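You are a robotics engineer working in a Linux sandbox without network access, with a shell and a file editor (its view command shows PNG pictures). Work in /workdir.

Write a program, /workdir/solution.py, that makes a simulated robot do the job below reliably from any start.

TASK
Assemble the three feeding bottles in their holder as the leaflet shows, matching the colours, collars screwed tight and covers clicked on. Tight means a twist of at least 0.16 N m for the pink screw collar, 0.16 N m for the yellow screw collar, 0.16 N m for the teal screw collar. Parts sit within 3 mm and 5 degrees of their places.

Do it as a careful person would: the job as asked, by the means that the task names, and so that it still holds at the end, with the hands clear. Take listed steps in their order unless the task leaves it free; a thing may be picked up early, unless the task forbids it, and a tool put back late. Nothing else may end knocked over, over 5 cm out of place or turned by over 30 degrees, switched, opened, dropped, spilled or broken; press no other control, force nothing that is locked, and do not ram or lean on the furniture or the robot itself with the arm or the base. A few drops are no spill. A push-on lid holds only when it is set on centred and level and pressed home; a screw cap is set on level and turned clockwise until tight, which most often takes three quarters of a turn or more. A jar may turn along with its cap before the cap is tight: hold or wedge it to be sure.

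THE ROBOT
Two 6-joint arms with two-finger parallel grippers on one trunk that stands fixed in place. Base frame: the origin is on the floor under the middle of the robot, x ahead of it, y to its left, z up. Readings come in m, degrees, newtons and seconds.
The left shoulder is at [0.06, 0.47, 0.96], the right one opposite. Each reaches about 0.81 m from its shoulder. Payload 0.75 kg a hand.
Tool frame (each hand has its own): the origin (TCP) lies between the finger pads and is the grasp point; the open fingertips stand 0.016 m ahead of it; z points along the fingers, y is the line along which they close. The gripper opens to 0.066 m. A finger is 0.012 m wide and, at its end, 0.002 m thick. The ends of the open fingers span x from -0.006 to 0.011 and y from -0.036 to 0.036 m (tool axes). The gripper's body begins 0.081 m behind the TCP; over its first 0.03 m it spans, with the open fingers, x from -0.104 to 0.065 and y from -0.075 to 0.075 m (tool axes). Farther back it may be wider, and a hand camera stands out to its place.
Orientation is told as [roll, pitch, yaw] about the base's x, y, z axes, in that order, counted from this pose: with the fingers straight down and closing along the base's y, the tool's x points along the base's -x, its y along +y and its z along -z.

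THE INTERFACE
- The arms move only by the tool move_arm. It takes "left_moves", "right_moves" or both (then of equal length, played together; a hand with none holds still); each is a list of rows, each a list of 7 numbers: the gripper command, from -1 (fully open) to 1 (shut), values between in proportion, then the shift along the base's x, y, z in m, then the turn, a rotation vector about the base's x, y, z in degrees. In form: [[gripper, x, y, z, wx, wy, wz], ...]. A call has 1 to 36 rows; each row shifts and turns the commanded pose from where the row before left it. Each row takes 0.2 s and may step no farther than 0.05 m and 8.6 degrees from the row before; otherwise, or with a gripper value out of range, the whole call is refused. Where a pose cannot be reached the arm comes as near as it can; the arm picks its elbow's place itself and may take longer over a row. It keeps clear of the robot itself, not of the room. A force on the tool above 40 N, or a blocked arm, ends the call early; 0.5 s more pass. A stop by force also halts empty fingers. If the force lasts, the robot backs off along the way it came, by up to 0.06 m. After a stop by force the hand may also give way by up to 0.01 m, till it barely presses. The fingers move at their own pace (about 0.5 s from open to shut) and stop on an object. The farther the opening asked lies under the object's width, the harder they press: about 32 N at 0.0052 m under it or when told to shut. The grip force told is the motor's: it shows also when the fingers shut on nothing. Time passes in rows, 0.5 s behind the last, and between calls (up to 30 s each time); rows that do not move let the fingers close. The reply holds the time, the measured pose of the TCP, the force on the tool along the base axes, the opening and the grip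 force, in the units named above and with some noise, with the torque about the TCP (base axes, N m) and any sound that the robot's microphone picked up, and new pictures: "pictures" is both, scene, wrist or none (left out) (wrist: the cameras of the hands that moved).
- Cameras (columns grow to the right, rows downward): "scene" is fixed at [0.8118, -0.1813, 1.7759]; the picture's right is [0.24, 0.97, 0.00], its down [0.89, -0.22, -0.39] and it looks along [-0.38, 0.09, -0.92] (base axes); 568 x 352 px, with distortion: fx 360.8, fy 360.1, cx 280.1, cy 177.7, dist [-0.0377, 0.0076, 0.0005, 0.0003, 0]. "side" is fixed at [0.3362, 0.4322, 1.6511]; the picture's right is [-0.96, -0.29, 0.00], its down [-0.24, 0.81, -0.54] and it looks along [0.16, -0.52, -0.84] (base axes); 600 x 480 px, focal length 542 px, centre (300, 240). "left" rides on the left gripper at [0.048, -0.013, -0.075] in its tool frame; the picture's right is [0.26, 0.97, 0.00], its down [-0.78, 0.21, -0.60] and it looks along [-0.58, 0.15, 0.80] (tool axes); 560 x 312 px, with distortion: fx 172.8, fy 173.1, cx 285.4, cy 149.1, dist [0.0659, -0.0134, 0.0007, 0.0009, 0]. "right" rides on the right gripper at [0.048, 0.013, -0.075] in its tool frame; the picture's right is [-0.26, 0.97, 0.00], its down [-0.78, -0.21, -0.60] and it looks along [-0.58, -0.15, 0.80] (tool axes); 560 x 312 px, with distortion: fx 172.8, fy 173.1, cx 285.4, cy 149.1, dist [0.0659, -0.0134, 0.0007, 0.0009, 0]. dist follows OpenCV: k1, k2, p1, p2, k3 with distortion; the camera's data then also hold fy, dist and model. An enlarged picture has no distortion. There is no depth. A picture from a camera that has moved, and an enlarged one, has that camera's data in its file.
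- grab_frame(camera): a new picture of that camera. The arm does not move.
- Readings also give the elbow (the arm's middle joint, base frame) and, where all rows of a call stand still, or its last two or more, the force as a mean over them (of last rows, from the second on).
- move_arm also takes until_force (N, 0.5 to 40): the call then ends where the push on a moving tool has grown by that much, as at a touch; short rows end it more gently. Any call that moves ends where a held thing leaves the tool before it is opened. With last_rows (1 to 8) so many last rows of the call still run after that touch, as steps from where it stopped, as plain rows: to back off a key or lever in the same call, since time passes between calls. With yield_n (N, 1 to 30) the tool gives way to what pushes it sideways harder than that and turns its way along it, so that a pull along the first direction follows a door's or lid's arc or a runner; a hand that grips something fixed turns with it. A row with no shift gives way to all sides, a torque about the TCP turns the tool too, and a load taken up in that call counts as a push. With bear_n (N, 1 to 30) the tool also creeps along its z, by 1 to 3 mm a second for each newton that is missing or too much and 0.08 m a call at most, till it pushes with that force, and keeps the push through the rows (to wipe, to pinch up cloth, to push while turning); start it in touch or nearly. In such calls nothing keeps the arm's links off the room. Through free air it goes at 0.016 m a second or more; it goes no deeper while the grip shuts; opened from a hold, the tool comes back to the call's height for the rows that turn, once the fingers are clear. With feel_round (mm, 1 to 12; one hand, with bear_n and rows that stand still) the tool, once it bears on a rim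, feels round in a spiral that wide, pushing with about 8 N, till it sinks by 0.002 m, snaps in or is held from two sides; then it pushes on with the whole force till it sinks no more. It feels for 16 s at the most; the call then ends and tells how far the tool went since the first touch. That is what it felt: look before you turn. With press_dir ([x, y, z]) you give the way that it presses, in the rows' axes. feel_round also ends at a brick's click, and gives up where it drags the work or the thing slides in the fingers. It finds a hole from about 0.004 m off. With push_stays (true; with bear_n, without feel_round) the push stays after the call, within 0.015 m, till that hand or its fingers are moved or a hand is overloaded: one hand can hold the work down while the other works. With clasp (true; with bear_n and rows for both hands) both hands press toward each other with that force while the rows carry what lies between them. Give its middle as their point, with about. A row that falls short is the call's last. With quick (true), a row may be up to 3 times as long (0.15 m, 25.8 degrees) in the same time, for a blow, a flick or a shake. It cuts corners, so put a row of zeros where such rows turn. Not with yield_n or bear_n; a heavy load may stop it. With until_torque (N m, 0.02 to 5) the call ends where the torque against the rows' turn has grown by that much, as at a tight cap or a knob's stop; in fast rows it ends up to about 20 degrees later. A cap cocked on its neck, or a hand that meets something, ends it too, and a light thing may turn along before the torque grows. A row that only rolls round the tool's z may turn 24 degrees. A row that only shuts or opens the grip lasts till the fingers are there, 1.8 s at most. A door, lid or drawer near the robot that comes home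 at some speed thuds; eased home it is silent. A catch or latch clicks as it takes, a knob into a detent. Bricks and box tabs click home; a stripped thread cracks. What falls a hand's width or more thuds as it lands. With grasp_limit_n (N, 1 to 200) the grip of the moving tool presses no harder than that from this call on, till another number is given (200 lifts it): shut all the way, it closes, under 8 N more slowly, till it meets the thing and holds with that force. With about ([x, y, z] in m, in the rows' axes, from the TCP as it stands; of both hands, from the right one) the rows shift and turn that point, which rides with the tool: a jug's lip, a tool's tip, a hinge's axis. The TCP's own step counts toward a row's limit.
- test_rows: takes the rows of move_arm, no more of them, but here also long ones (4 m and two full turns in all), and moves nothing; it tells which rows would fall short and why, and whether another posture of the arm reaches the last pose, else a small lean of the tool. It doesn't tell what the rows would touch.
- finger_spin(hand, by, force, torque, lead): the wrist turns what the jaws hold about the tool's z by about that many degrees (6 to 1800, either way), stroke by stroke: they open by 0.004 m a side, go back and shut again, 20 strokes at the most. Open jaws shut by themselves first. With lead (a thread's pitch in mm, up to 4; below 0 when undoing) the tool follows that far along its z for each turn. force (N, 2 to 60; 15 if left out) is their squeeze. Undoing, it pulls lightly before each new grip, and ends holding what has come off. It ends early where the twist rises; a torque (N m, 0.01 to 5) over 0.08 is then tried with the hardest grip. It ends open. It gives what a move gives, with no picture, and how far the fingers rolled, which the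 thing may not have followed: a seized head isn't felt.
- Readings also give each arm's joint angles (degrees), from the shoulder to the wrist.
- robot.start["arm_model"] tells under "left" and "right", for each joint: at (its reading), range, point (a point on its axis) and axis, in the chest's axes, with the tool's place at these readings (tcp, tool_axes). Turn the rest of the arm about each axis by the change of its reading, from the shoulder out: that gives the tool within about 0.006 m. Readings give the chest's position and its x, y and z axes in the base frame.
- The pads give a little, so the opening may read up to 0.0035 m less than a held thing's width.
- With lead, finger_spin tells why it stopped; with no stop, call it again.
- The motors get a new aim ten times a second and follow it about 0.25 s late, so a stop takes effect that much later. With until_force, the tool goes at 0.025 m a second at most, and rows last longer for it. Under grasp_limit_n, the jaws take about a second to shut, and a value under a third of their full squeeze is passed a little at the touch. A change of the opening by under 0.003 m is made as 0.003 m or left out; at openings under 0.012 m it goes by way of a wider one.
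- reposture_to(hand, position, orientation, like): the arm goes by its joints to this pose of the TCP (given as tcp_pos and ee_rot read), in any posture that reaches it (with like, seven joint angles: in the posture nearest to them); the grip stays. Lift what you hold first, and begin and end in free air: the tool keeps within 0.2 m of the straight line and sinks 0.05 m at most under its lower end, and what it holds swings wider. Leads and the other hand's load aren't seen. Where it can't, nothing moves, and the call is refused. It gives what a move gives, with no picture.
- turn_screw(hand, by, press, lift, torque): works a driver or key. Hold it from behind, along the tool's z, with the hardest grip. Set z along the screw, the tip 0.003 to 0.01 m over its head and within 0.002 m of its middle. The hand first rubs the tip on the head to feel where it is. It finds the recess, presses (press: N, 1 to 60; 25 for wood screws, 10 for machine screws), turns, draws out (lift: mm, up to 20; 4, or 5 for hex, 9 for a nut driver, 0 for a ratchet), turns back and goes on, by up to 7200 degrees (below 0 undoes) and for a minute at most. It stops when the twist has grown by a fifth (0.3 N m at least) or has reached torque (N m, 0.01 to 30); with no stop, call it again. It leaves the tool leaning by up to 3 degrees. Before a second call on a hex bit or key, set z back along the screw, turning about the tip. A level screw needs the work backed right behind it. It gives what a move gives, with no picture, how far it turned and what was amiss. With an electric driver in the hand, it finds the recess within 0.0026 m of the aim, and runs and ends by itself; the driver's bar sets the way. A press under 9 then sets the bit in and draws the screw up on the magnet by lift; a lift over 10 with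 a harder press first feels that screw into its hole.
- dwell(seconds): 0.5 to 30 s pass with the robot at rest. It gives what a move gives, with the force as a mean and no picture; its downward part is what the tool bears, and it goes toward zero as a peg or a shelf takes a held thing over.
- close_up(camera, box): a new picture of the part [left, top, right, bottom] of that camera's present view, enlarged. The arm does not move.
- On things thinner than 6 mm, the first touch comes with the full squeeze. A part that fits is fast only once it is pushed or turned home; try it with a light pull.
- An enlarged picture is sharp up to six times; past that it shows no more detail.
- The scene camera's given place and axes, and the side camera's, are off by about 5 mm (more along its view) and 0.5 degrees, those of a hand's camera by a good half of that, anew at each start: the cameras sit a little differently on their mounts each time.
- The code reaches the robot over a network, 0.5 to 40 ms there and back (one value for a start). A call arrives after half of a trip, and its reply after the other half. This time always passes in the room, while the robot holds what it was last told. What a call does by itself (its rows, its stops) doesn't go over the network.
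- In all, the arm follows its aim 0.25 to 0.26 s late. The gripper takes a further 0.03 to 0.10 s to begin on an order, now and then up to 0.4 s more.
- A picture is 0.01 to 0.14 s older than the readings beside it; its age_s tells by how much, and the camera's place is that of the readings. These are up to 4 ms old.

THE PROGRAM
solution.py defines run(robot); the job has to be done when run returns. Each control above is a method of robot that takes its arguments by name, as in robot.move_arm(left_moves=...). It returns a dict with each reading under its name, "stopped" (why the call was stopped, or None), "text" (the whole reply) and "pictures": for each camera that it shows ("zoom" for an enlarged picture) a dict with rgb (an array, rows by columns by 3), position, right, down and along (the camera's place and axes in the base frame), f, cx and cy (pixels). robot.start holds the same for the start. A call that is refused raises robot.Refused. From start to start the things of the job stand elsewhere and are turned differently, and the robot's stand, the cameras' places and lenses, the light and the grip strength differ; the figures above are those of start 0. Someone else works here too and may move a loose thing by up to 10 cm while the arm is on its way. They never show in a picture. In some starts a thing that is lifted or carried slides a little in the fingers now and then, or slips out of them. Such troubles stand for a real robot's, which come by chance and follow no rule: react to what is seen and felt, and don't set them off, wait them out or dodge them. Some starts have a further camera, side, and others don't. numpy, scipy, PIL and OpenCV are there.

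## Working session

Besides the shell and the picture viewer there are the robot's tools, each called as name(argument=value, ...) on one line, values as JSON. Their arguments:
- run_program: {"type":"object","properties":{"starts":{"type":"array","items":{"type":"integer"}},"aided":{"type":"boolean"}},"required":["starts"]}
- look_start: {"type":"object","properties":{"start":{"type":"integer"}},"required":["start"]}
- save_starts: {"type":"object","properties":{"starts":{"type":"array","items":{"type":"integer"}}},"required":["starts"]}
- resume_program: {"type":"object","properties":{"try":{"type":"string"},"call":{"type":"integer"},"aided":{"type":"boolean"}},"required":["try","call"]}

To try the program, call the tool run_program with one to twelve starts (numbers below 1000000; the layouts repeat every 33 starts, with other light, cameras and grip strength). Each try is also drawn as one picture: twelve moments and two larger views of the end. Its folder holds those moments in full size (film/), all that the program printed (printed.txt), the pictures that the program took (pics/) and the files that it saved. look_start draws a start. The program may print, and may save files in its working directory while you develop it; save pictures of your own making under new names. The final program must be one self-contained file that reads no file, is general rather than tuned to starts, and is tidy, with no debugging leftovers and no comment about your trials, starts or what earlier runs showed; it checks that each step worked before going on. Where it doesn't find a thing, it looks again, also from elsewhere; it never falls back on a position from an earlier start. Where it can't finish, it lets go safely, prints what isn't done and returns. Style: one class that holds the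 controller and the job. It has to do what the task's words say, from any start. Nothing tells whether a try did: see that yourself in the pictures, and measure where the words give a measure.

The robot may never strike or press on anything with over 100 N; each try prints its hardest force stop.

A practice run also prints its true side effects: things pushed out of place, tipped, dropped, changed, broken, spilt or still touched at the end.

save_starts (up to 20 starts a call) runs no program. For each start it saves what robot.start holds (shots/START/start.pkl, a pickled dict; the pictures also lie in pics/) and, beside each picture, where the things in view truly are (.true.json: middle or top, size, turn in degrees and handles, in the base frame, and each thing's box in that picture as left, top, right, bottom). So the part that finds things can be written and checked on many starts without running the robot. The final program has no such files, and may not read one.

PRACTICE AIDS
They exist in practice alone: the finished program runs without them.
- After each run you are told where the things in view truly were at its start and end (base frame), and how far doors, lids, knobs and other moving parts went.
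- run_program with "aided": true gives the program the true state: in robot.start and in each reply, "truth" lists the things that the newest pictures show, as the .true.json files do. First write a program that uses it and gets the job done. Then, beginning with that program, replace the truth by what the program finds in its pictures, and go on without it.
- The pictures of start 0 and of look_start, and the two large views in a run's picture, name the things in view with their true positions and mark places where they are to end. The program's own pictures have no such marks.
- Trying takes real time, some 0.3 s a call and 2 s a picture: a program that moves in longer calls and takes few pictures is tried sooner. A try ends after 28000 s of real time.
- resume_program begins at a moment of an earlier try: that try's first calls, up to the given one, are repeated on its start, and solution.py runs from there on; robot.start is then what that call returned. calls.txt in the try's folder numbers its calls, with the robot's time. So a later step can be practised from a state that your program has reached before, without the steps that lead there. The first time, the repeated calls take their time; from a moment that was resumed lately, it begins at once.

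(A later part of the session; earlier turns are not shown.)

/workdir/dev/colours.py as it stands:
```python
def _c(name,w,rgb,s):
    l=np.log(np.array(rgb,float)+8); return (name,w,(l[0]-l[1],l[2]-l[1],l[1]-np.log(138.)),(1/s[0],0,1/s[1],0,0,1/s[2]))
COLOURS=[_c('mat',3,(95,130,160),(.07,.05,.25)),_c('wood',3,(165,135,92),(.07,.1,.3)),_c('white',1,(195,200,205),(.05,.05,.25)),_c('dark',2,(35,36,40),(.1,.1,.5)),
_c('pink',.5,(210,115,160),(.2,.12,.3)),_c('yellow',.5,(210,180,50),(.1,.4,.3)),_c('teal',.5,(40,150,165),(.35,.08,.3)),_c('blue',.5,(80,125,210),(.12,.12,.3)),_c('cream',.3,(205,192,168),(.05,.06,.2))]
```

View /workdir/dev/v/m1.png

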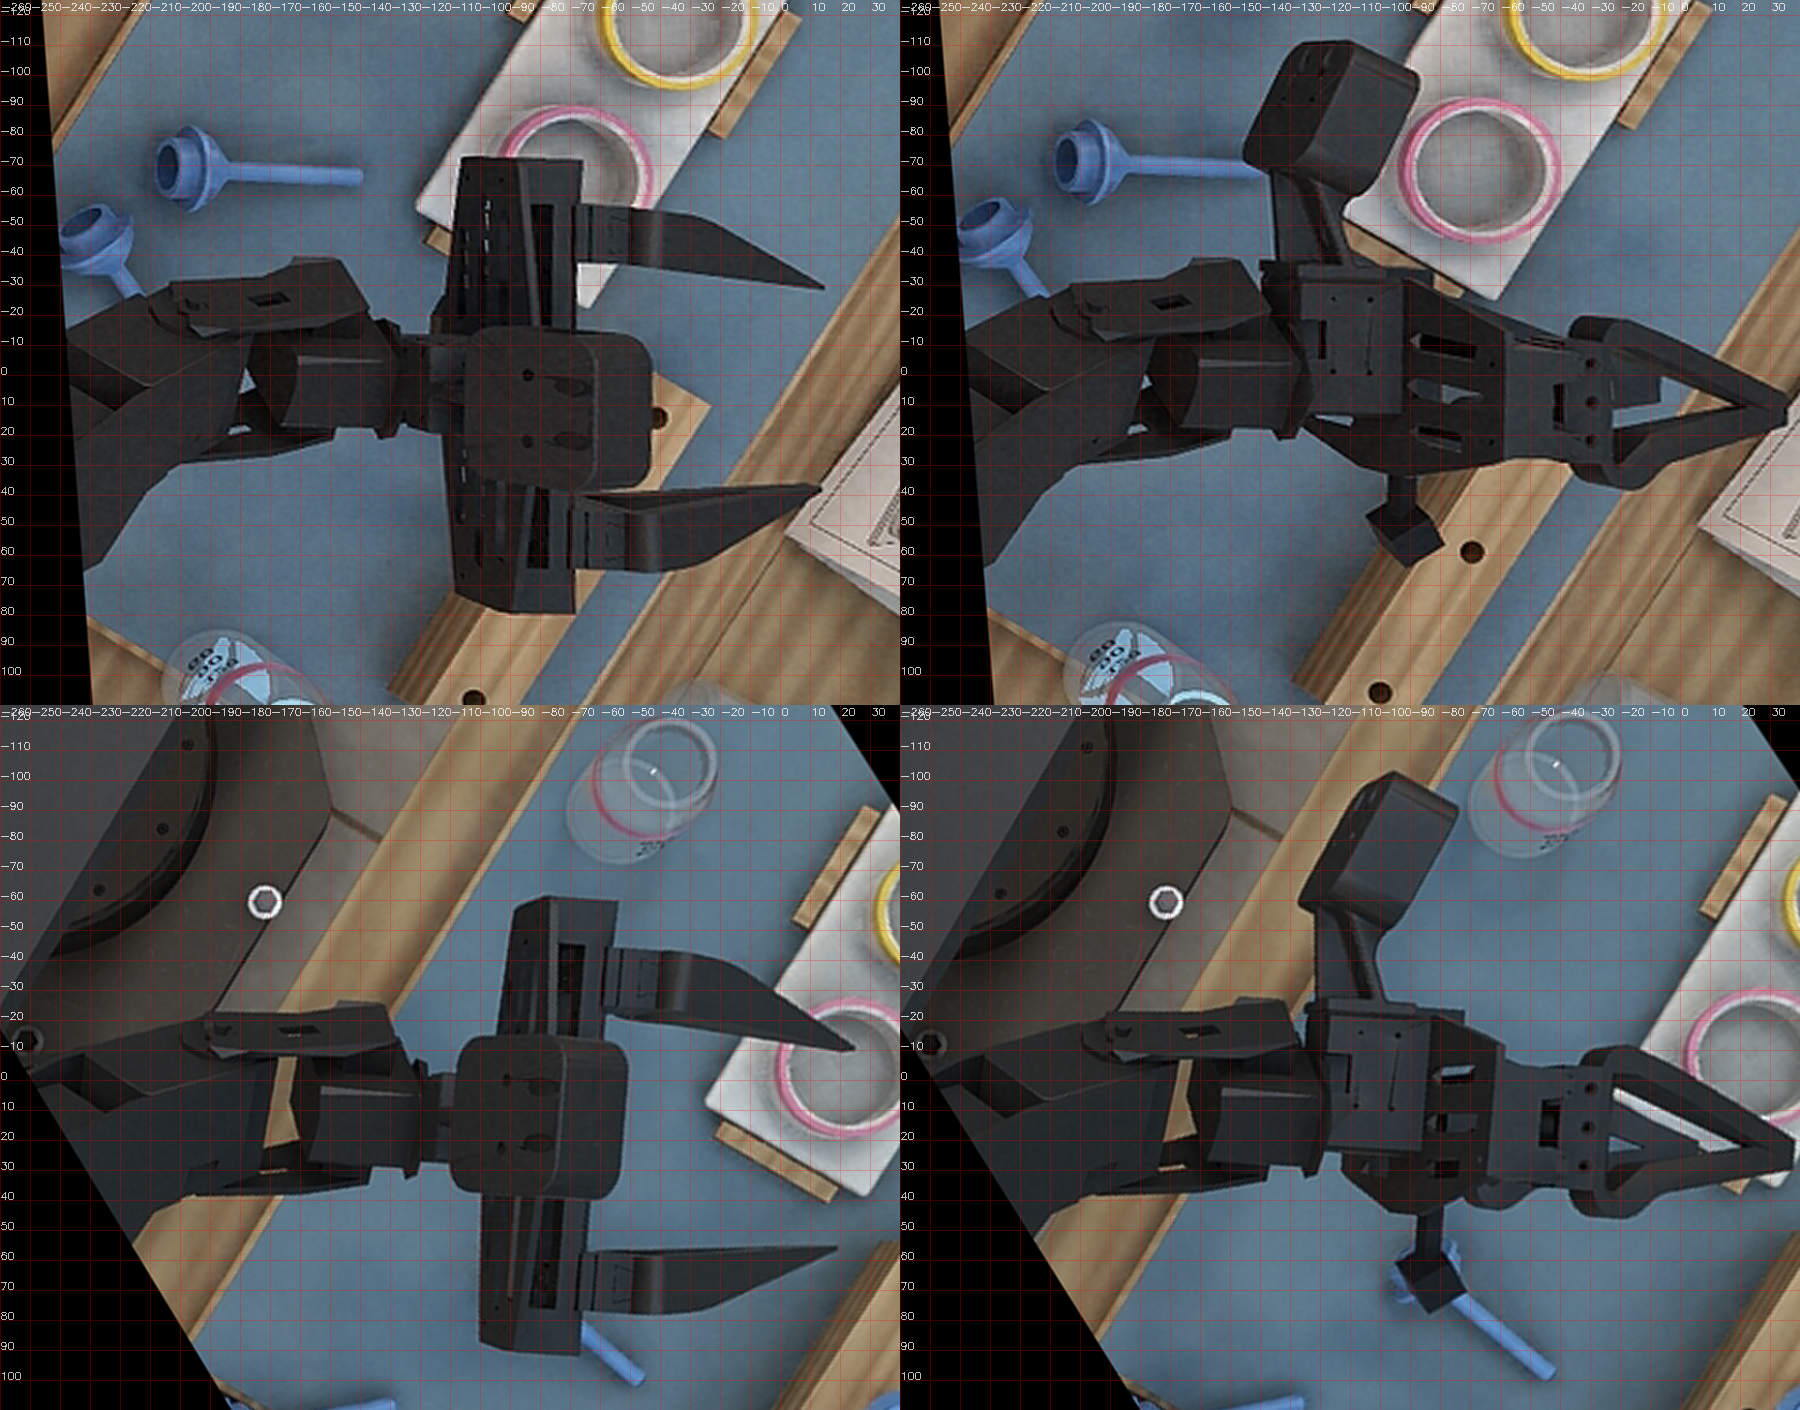

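View /workdir/dev/v/m2.png

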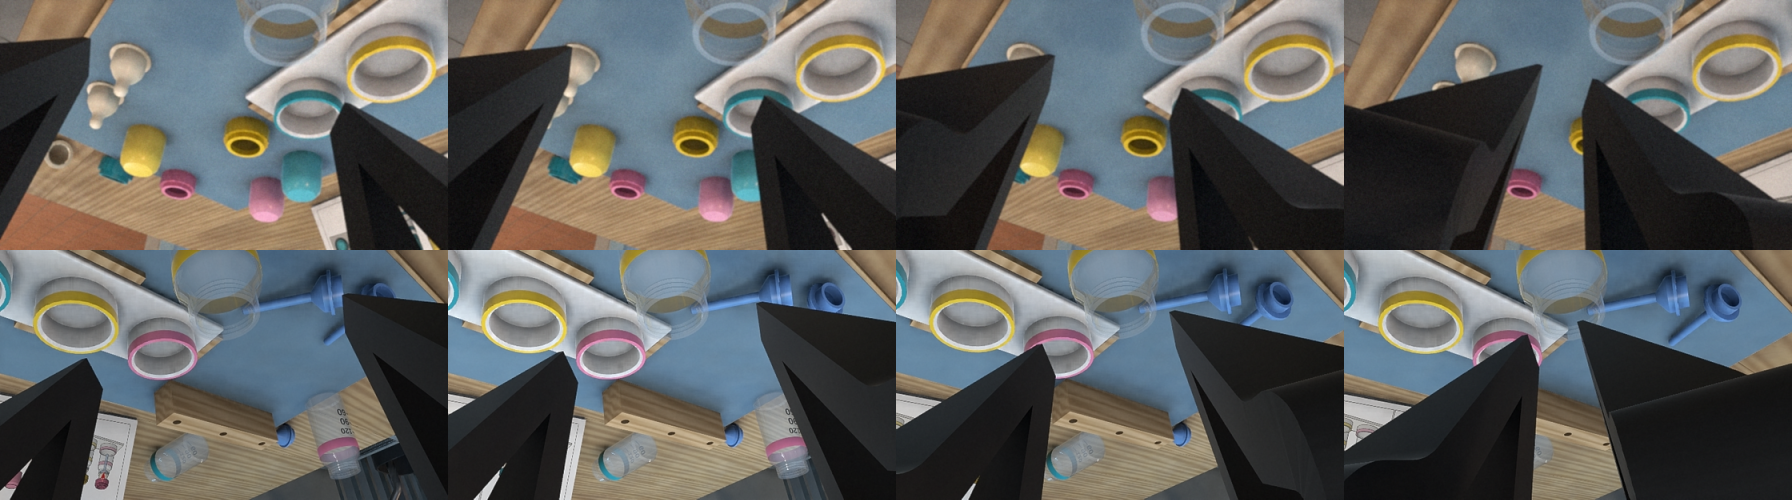

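```bash
cd /workdir; ls; ls dev; wc -l dev/*.py; cat solution.py
```

```text
dev
pics
runs
shots
solution.py
start0
__pycache__
ba.py
ba2.py
cal1.pkl
colours.py
kin.py
models.py
montage.py
mv.py
plotlay.py
rect.py
t1.py
t2.py
t3.py
t4.py
truth.py
v
vis.py
   48 dev/ba.py
   26 dev/ba2.py
    4 dev/colours.py
   32 dev/kin.py
   46 dev/models.py
   11 dev/montage.py
   41 dev/mv.py
   22 dev/plotlay.py
   16 dev/rect.py
   20 dev/t1.py
   22 dev/t2.py
   20 dev/t3.py
   20 dev/t4.py
    9 dev/truth.py
  167 dev/vis.py
  504 total
import sys, os, time
sys.path.insert(0,'/workdir/dev')
from mv import *
def run(robot):
    m=Mv(robot); t0=time.time()
    T=robot.start['truth']
    b=[t for t in T if t['name'].startswith('bottle')][0]
    B=np.array(b['centre'])-([0,0,0] if 'board' in b['name'] else [0.025,0,0]); B[2]=.752
    park=lambda h,sg: m.joint(h,*fk(h,np.radians([sg*45,-35,128,0,80,0])))
    park('left',1); park('right',-1)
    for cam in ('scene','side'):
        p=m.shot(cam,tag='full'); h,w=p['rgb'].shape[:2]
        for t in T:
            if t['name'].startswith('bottle') or (cam=='side' and t['tilt']<5): continue
            u,v=project(p,t['centre'])
            if 0<u<w and 0<v<h: m.shot(cam,[max(0,u-w/10),max(0,v-h/10),min(w,u+w/10),min(h,v+h/10)],t['name'])
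        uv=project(p,B+np.array([[x,y,0] for x in(-.22,.32) for y in(-.55,.48)]))
        lo=np.clip(uv.min(0),0,[w,h]); hi=np.clip(uv.max(0),0,[w,h])
        for u in np.linspace(lo[0],hi[0]-w/3,int(np.ceil((hi[0]-lo[0])/(w/3.3)))):
            for v in np.linspace(lo[1],hi[1]-h/3,int(np.ceil((hi[1]-lo[1])/(h/3.3)))):
                if cam=='scene': m.shot(cam,[max(u,0),max(v,0),u+w/3,v+h/3],'tile')
    for hand,sg in (('left',1),('right',-1)):
        for dx,dy,z,t,daz,roll in [(-.1,.2,.99,0,0,0),(-.12,.08,.96,10,-30,-50),(-.1,.1,.95,35,20,40),(-.05,.15,.96,40,-20,160),(0,.05,.96,50,15,150),(-.1,.22,.97,20,35,70),(-.12,.1,.95,35,-25,-140),(-.15,.05,.95,25,0,0)]:
            p=B+[dx,sg*dy,0]; p[2]=z; azs=np.degrees(np.arctan2(*(p-SH[hand])[1::-1])); R=tool(azs+sg*daz,t,sg*roll)
            while True:
                q=ik(hand,p,R)
                if q is not None and q[2]>.6: break
                p[:2]+=.02*(SH[hand]-p)[:2]
            m.joint(hand,p,R); m.shot(hand,tag='cal')
        m.shot(hand,[0,0,560,312],'calzoom')
        for g in (-1,-.5,0,.6):
            m.grip[hand]=g; m.line(hand,*m.cmd[hand]); m.shot(hand,[190,80,380,186],'finger')
        m.grip[hand]=-1
        q0=ik(hand,*m.cmd[hand]); q=q0.copy(); m.log.append('dead')
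        for d in [.5]*6+[-.5]*9+[.3]*10:
            q=q+np.radians(d)*np.array([1,-1,1,1,-1,1]); m.send(hand,[fk(hand,q)])
        m.log.append('end')
        if hand=='left':
          for roll in (0,90):
            p=np.array([.45,.1,1.05]); m.joint(hand,p,tool(-30,85,roll))
            pic=m.shots[0]['pic']; u,v=project(pic,p-.09*tool(-30,85)[:,2]); h,w=pic['rgb'].shape[:2]
            m.shot('scene',[max(0,u-w/6),max(0,v-h/6),min(w,u+w/6),min(h,v+h/6)],'grip')
        park(hand,sg)
    m.save()
```

```bash
cd /workdir/dev; cat kin.py; cat vis.py
```

```text
import numpy as np
from scipy.spatial.transform import Rotation as Rot
R0=np.diag([-1.,1.,-1.])
SH={'left':np.array([0.06,0.47,0.96]),'right':np.array([0.06,-0.47,0.96])}
def Rx(a): c,s=np.cos(a),np.sin(a); return np.array([[1,0,0],[0,c,-s],[0,s,c]])
def Ry(a): c,s=np.cos(a),np.sin(a); return np.array([[c,0,s],[0,1,0],[-s,0,c]])
def Rz(a): c,s=np.cos(a),np.sin(a); return np.array([[c,-s,0],[s,c,0],[0,0,1]])
def rv(v): return Rot.from_rotvec(v).as_matrix()
def logr(R): return Rot.from_matrix(R).as_rotvec()
def read_R(e): return Rot.from_euler('xyz',e,degrees=True).as_matrix()@R0
def read_e(R): return Rot.from_matrix(R@R0).as_euler('xyz',degrees=True)
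def q6(hand,j):
    s=-1 if hand=='left' else 1
    j=np.radians(j); return np.array([s*j[0],j[1],j[3],s*j[4],j[5],s*j[6]])
def fk(hand,q,full=False):
    R1=Rz(q[0]); R2=R1@Ry(q[1]); e=SH[hand]+R2@[0.06,0,0.3]
    R3=R2@Ry(q[2]); w=e+R3@[0,0,0.3]
    R4=R3@Rz(q[3]); R5=R4@Ry(q[4]); R6=R5@Rz(q[5])
    p=w+R6@[0,0,0.2]
    if full: return p,R6,[SH[hand],SH[hand],e,w,w,w],[R1[:,2],R2[:,1],R3[:,1],R4[:,2],R5[:,1],R6[:,2]]
    return p,R6
LO=np.radians([-175,-104,2,-175,-105,-175]); HI=np.radians([175,70,178,175,126,175])
def ik(hand,p,R):
    w=p-0.2*R[:,2]-SH[hand]; q1=np.arctan2(w[1],w[0]); r=np.hypot(w[0],w[1]); d=np.linalg.norm(w)
    a=np.hypot(.06,.3); off=np.arctan2(.06,.3)
    c=(d*d-a*a-.09)/(2*a*.3)
    if abs(c)>1: return None
    b=np.arccos(c); q2=np.arctan2(r,w[2])-np.arctan2(.3*np.sin(b),a+.3*np.cos(b))-off; q3=b+off
    M=(Rz(q1)@Ry(q2+q3)).T@R
    return np.array([q1,q2,q3,np.arctan2(M[1,2],M[0,2]),np.arccos(np.clip(M[2,2],-1,1)),np.arctan2(M[2,1],-M[2,0])])
def tool(az,t,roll=0):
    return Rz(np.radians(az))@Ry(np.radians(180-t))@Rz(np.radians(roll))
import numpy as np, cv2
from types import SimpleNamespace as Rec
from kin import rv, logr, Rx, Ry, Rz
cv2.setNumThreads(1)
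MM=1e-3
UP=np.array([0.,0.,1.])
def unit(v):
    v=np.asarray(v,float); return v/np.maximum(np.linalg.norm(v,axis=-1,keepdims=True),1e-12)
def frame(p,R=None):
    T=np.eye(4); T[:3,3]=p
    if R is not None: T[:3,:3]=R
    return T
def apply(T,X): return X@T[:3,:3].T+T[:3,3]
def inverse(T): return frame(-T[:3,:3].T@T[:3,3],T[:3,:3].T)
def axis_frame(p,a):
    a=unit(a); x=unit(np.cross([0,1,0] if abs(a[1])<.9 else [1,0,0],a))
    return frame(p,np.c_[x,np.cross(a,x),a])

PAINTS=['mat','wood','white','dark','pink','yellow','teal','blue','cream']
PAINT={n:i for i,n in enumerate(PAINTS)}
ANY,OTHER=-1,-2
MAT_RGB=np.array([95.,130.,160.])
exec(open('/workdir/dev/colours.py').read())

def colour_features(rgb):
    l=np.log(rgb+8.0)
    return np.stack([l[...,0]-l[...,1],l[...,2]-l[...,1],l[...,1]-np.log(138.)],-1)
def colour_table():
    g=np.linspace(0,np.sqrt(400.),64)**2
    f=colour_features(np.stack(np.meshgrid(g,g,g,indexing='ij'),-1))
    like=np.zeros(f.shape[:3]+(len(PAINTS),))
    for name,weight,mean,(a,b,c,d,e,h) in COLOURS:
        z=(f-mean)@np.array([[a,0,0],[b,c,0],[d,e,h]]).T
        like[...,PAINT[name]]+=weight*a*c*h*(1+(z*z).sum(-1)/12)**-7.5
    return (like/(like.sum(-1,keepdims=True)+0.02)).astype(np.float32).reshape(-1,len(PAINTS))
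TABLE=colour_table()
def colour_index(rgb):
    i=np.minimum(np.sqrt(np.maximum(rgb,0)*(63*63/400.))+.5,63).astype(np.int32)
    return (i[...,0]*64+i[...,1])*64+i[...,2]

def make_view(pic,gain=1.0):
    T=frame(pic['position'],np.c_[pic['right'],pic['down'],pic['along']])
    u,_,vt=np.linalg.svd(T[:3,:3]); T[:3,:3]=u@vt
    rgb=cv2.GaussianBlur(pic['rgb'].astype(np.float32),(0,0),0.7)*np.float32(gain)
    return Rec(T=T,rgb=rgb,f=np.array([pic['f'],pic.get('fy',pic['f'])]),c=np.array([pic['cx'],pic['cy']])-.5,dist=pic.get('dist'),size=np.array(rgb.shape[1::-1]))
def project(view,X):
    P=(X-view.T[:3,3])@view.T[:3,:3]
    xy=P[...,:2]/np.maximum(P[...,2:],1e-4)
    if view.dist is not None:
        k1,k2,p1,p2,_=view.dist; x,y=xy[...,0],xy[...,1]; r2=np.minimum(x*x+y*y,4.0)
        xy=xy*(1+r2*(k1+r2*k2))[...,None]+np.stack([2*p1*x*y+p2*(r2+2*x*x),p1*(r2+2*y*y)+2*p2*x*y],-1)*(r2<4)[...,None]
    return xy*view.f+view.c
def in_view(view,uv,border=2): return ((uv>=border)&(uv<view.size-1-border)).all(-1)
def sample(image,uv):
    uv=np.asarray(uv,np.float32)
    return cv2.remap(image,uv[...,0],uv[...,1],cv2.INTER_LINEAR,borderMode=cv2.BORDER_REPLICATE)

def lathe(profile):
    """profile: closed (r, h, paint of next segment) in mm, anticlockwise in (r,h)."""
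    P=np.array([p[:2] for p in profile],float)*MM
    paint=np.array([PAINT.get(p[2],ANY) for p in profile])
    Q=np.roll(P,-1,0); d=unit(Q-P); n=np.c_[d[:,1],-d[:,0]]
    s=Rec(P=P,Q=Q,d=d,n=n,paint=paint,radius=P[:,0].max(),height=P[:,1].max())
    s.opaque=np.zeros((int(s.height/.00025)+3,int(s.radius/.00025)+3),np.uint8)
    px=np.round((P/.00025+[0,1])*16).astype(np.int32)
    if (paint>=0).all(): cv2.fillPoly(s.opaque,[px],1,shift=4)
    for a,b,k in zip(px,np.roll(px,-1,0),paint):
        if k>=0 and not (paint>=0).all(): pass
    s.opaque[[0,-1]]=0; s.opaque[:,-1]=0
    return s
def blocked(shape,X,C):
    """True where the sight line from X to C (both in the shape's frame) passes through the shape."""
    d=unit(C-X); mid=np.array([0,0,shape.height/2]); rad=np.hypot(shape.radius,shape.height/2)
    t=((mid-X)*d).sum(1); miss=((X+d*t[:,None]-mid)**2).sum(1)
    half=np.sqrt(np.maximum(rad*rad-miss,0)); near=(miss<rad*rad)&(t+half>0)
    out=np.zeros(len(X),bool)
    if near.any():
        t0=np.maximum(t-half,.0005)[near]; t1=(t+half)[near]
        S=X[near,None]+d[near,None]*(t0[:,None]+(t1-t0)[:,None]*np.linspace(0,1,48)**1.3)[...,None]
        i=np.clip(S[...,2]/.00025+1.5,0,shape.opaque.shape[0]-1).astype(int)
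        j=np.minimum(np.hypot(S[...,0],S[...,1])/.00025+.5,shape.opaque.shape[1]-1).astype(int)
        out[near]=shape.opaque[i,j].any(1)
    return out
def lathe_edges(s,C,step=0.002):
    """rows: point, tangent, outward, inner paint, outer paint, id"""
    rows=[]; rho=np.hypot(C[0],C[1]); th0=np.arctan2(C[1],C[0])
    def add(r,h,th,tan,out,inner,outer,k):
        c,sn=np.cos(th),np.sin(th); o=np.ones_like(th)
        T=np.c_[-sn,c,0*o] if tan is None else np.c_[tan[0]*c,tan[0]*sn,tan[1]*o]
        rows.append(np.c_[r*c,r*sn,h*o,T,out[0]*c,out[0]*sn,out[1]*o,inner*o,outer*o,k*o])
    for k,((r,h),(r1,h1),d,n,pt) in enumerate(zip(s.P,s.Q,s.d,s.n,s.paint)):
        if r>1e-4:
            d0,n0,p0=s.d[k-1],s.n[k-1],s.paint[k-1]
            m=int(2*np.pi*r/step)+6; th=th0+np.arange(m)*2*np.pi/m
            vr=rho*np.cos(th-th0)-r; vh=C[2]-h; L=np.hypot(rho,vh)
            f0=(n0[0]*vr+n0[1]*vh)/L; f1=(n[0]*vr+n[1]*vh)/L
            convex=d0[0]*d[1]-d0[1]*d[0]>0
            if convex:
                sil=f0*f1<0
                add(r,h,th[sil],None,unit(n0+n),np.where(f0[sil]>0,p0,pt),np.where(np.where(f0[sil]>0,p0,pt)<0,ANY,OTHER),k)
            both=(f0>.12)&(f1>.12)
            if p0!=pt: add(r,h,th[both],None,*((unit(d0+d),p0,pt if pt>=0 else OTHER) if p0>=0 and (pt<0 or p0>pt) else (-unit(d0+d),pt,p0 if p0>=0 else OTHER)),k)
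            elif d0@d<.75 and convex: add(r,h,th[both],None,unit(n0+n),pt,ANY,k)
        if n[0]>.05:
            c=(n[0]*r+n[1]*(h-C[2]))/(n[0]*max(rho,1e-6))
            if abs(c)<1:
                m=int(np.hypot(r1-r,h1-h)/step+.5)
                if m:
                    u=np.tile((np.arange(m)+.5)/m,2)
                    add(r+(r1-r)*u,h+(h1-h)*u,th0+np.repeat([1,-1],m)*np.arccos(c),d,n,pt,OTHER if pt>=0 else ANY,100+k)
    E=np.vstack(rows)
    return E[~blocked(s,E[:,:3]+E[:,6:9]*.0005,C)]
def line_edges(a,b,out,inner,outer,step,k=0):
    a,b=np.array(a,float),np.array(b,float); m=int(np.linalg.norm(b-a)/step)+1
    X=a+(b-a)*((np.arange(m)+.5)/m)[:,None]
    return np.c_[X,np.tile(np.r_[unit(b-a),out,inner,outer,k],(m,1))]

def match_edges(view,E,T,reach):
    """Look along each model edge's normal for the picture edge. reach in pixels."""
    X=apply(T,E[:,:3]); uv=project(view,X); ok=in_view(view,uv)&((X-view.T[:3,3])@view.T[:3,2]>.01)
    E,X,uv=E[ok],X[ok],uv[ok]
    if len(E)==0: return None
    G=np.stack([project(view,X+e*1e-4)-uv for e in np.eye(3)],-1)/1e-4
    t=unit(np.einsum('nij,nj->ni',G,E[:,3:6]@T[:3,:3].T)); n=np.c_[t[:,1],-t[:,0]]
    g=np.einsum('ni,nij->nj',n,G); sg=np.where((g*(E[:,6:9]@T[:3,:3].T)).sum(1)<0,-1,1)[:,None]; n*=sg; g*=sg
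    step=max(0.7,reach/14); k=int(np.ceil(reach/step))+4; s=np.arange(-k,k+1)*step
    P=uv[:,None]+n[:,None]*s[None,:,None]
    c=(sample(view.rgb,P+t[:,None]*1.0)+sample(view.rgb,P-t[:,None]*1.0))/2
    grad=np.linalg.norm(c[:,2:]-c[:,:-2],axis=-1)
    prob=TABLE[colour_index(c)]; inner=E[:,9].astype(int); outer=E[:,10].astype(int); i=np.arange(len(E))
    pi=prob[i,:,np.maximum(inner,0)]; po=prob[i,:,np.maximum(outer,0)]
    pi=np.where(inner[:,None]<0,1,pi)
    po=np.where(outer[:,None]>=0,.3+.7*po,np.where(outer[:,None]==OTHER,1-.6*pi,.7))
    gate=np.maximum(pi[:,:-8],pi[:,2:-6])*np.maximum(po[:,8:],po[:,6:-2])
    g0,g1,g2=grad[:,2:-4],grad[:,3:-3],grad[:,4:-2]; s=s[4:-4]
    score=g1/(g1+14)*gate*((g1>=g0)&(g1>g2)&(g1>3))
    j=np.argmax(score*np.exp(-.7*(s/reach)**2),1)
    a,b,d=g0[i,j],g1[i,j],g2[i,j]
    off=s[j]+step*np.clip(.5*(a-d)/np.minimum(a-2*b+d,-1e-6),-.5,.5)
    w=score[i,j]; w=np.where(w>.1,w,0)
    return Rec(X=X,uv=uv,n=n,g=g,off=off,w=w,E=E)

def align(looks,T,pivot,sigma,reaches,sharp=0.6):
    """looks: (view, edges(C)). Move model pose T so that edges fit. sigma: prior (6) in m, rad; reaches in px."""
    T0=T; info=np.diag(np.asarray(sigma,float)**-2.) if np.ndim(sigma)==1 else sigma
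    for reach in reaches:
        p=apply(T,pivot); Ti=inverse(T); J=[];r=[];w=[];ms=[]
        for view,edges in looks:
            m=match_edges(view,edges(apply(Ti,view.T[:3,3])),T,reach); ms.append(m)
            if m is None: continue
            J.append(np.c_[m.g,np.cross(m.X-p,m.g)]); r.append(m.off); w.append(m.w)
        if not J: return Rec(T=T0,support=0,count=0,H=info,ms=ms)
        J,r,w=np.vstack(J),np.concatenate(r),np.concatenate(w)
        x0=np.r_[p-apply(T0,pivot),logr(T[:3,:3]@T0[:3,:3].T)]; x=np.zeros(6)
        for scale in np.maximum(reach*np.array([.6,.35,.2,.15]),sharp):
            e=r-J@x; W=w/(1+(e/scale)**2)**2/scale**2/8
            H=J.T@(J*W[:,None])+info; x=np.linalg.solve(H,J.T@(W*r)-info@x0)
        R=rv(x[3:]); T=frame(p+x[:3]-R@p,R)@T
    good=(w>0)&(np.abs(r-J@x)<1.2)
    return Rec(T=T,support=good.mean(),count=int(good.sum()),H=H,ms=ms,rms=np.sqrt(np.mean((r-J@x)[good]**2)) if good.any() else 9)
def draw(view,m,scale=1):
    im=cv2.resize(np.clip(view.rgb[:,:,::-1],0,255).astype(np.uint8),None,fx=scale,fy=scale,interpolation=cv2.INTER_CUBIC)
    for mm in (m if isinstance(m,list) else [m]):
      if mm is not None:
        for uv,off,w in zip(mm.uv,mm.off,mm.w):
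            cv2.circle(im,tuple(np.round(((uv+.5)*scale-.5)*16).astype(int).tolist()),12,(0,255,0) if w>0 and abs(off)<1.2 else (0,0,255),-1,cv2.LINE_AA,4)
    return im
```

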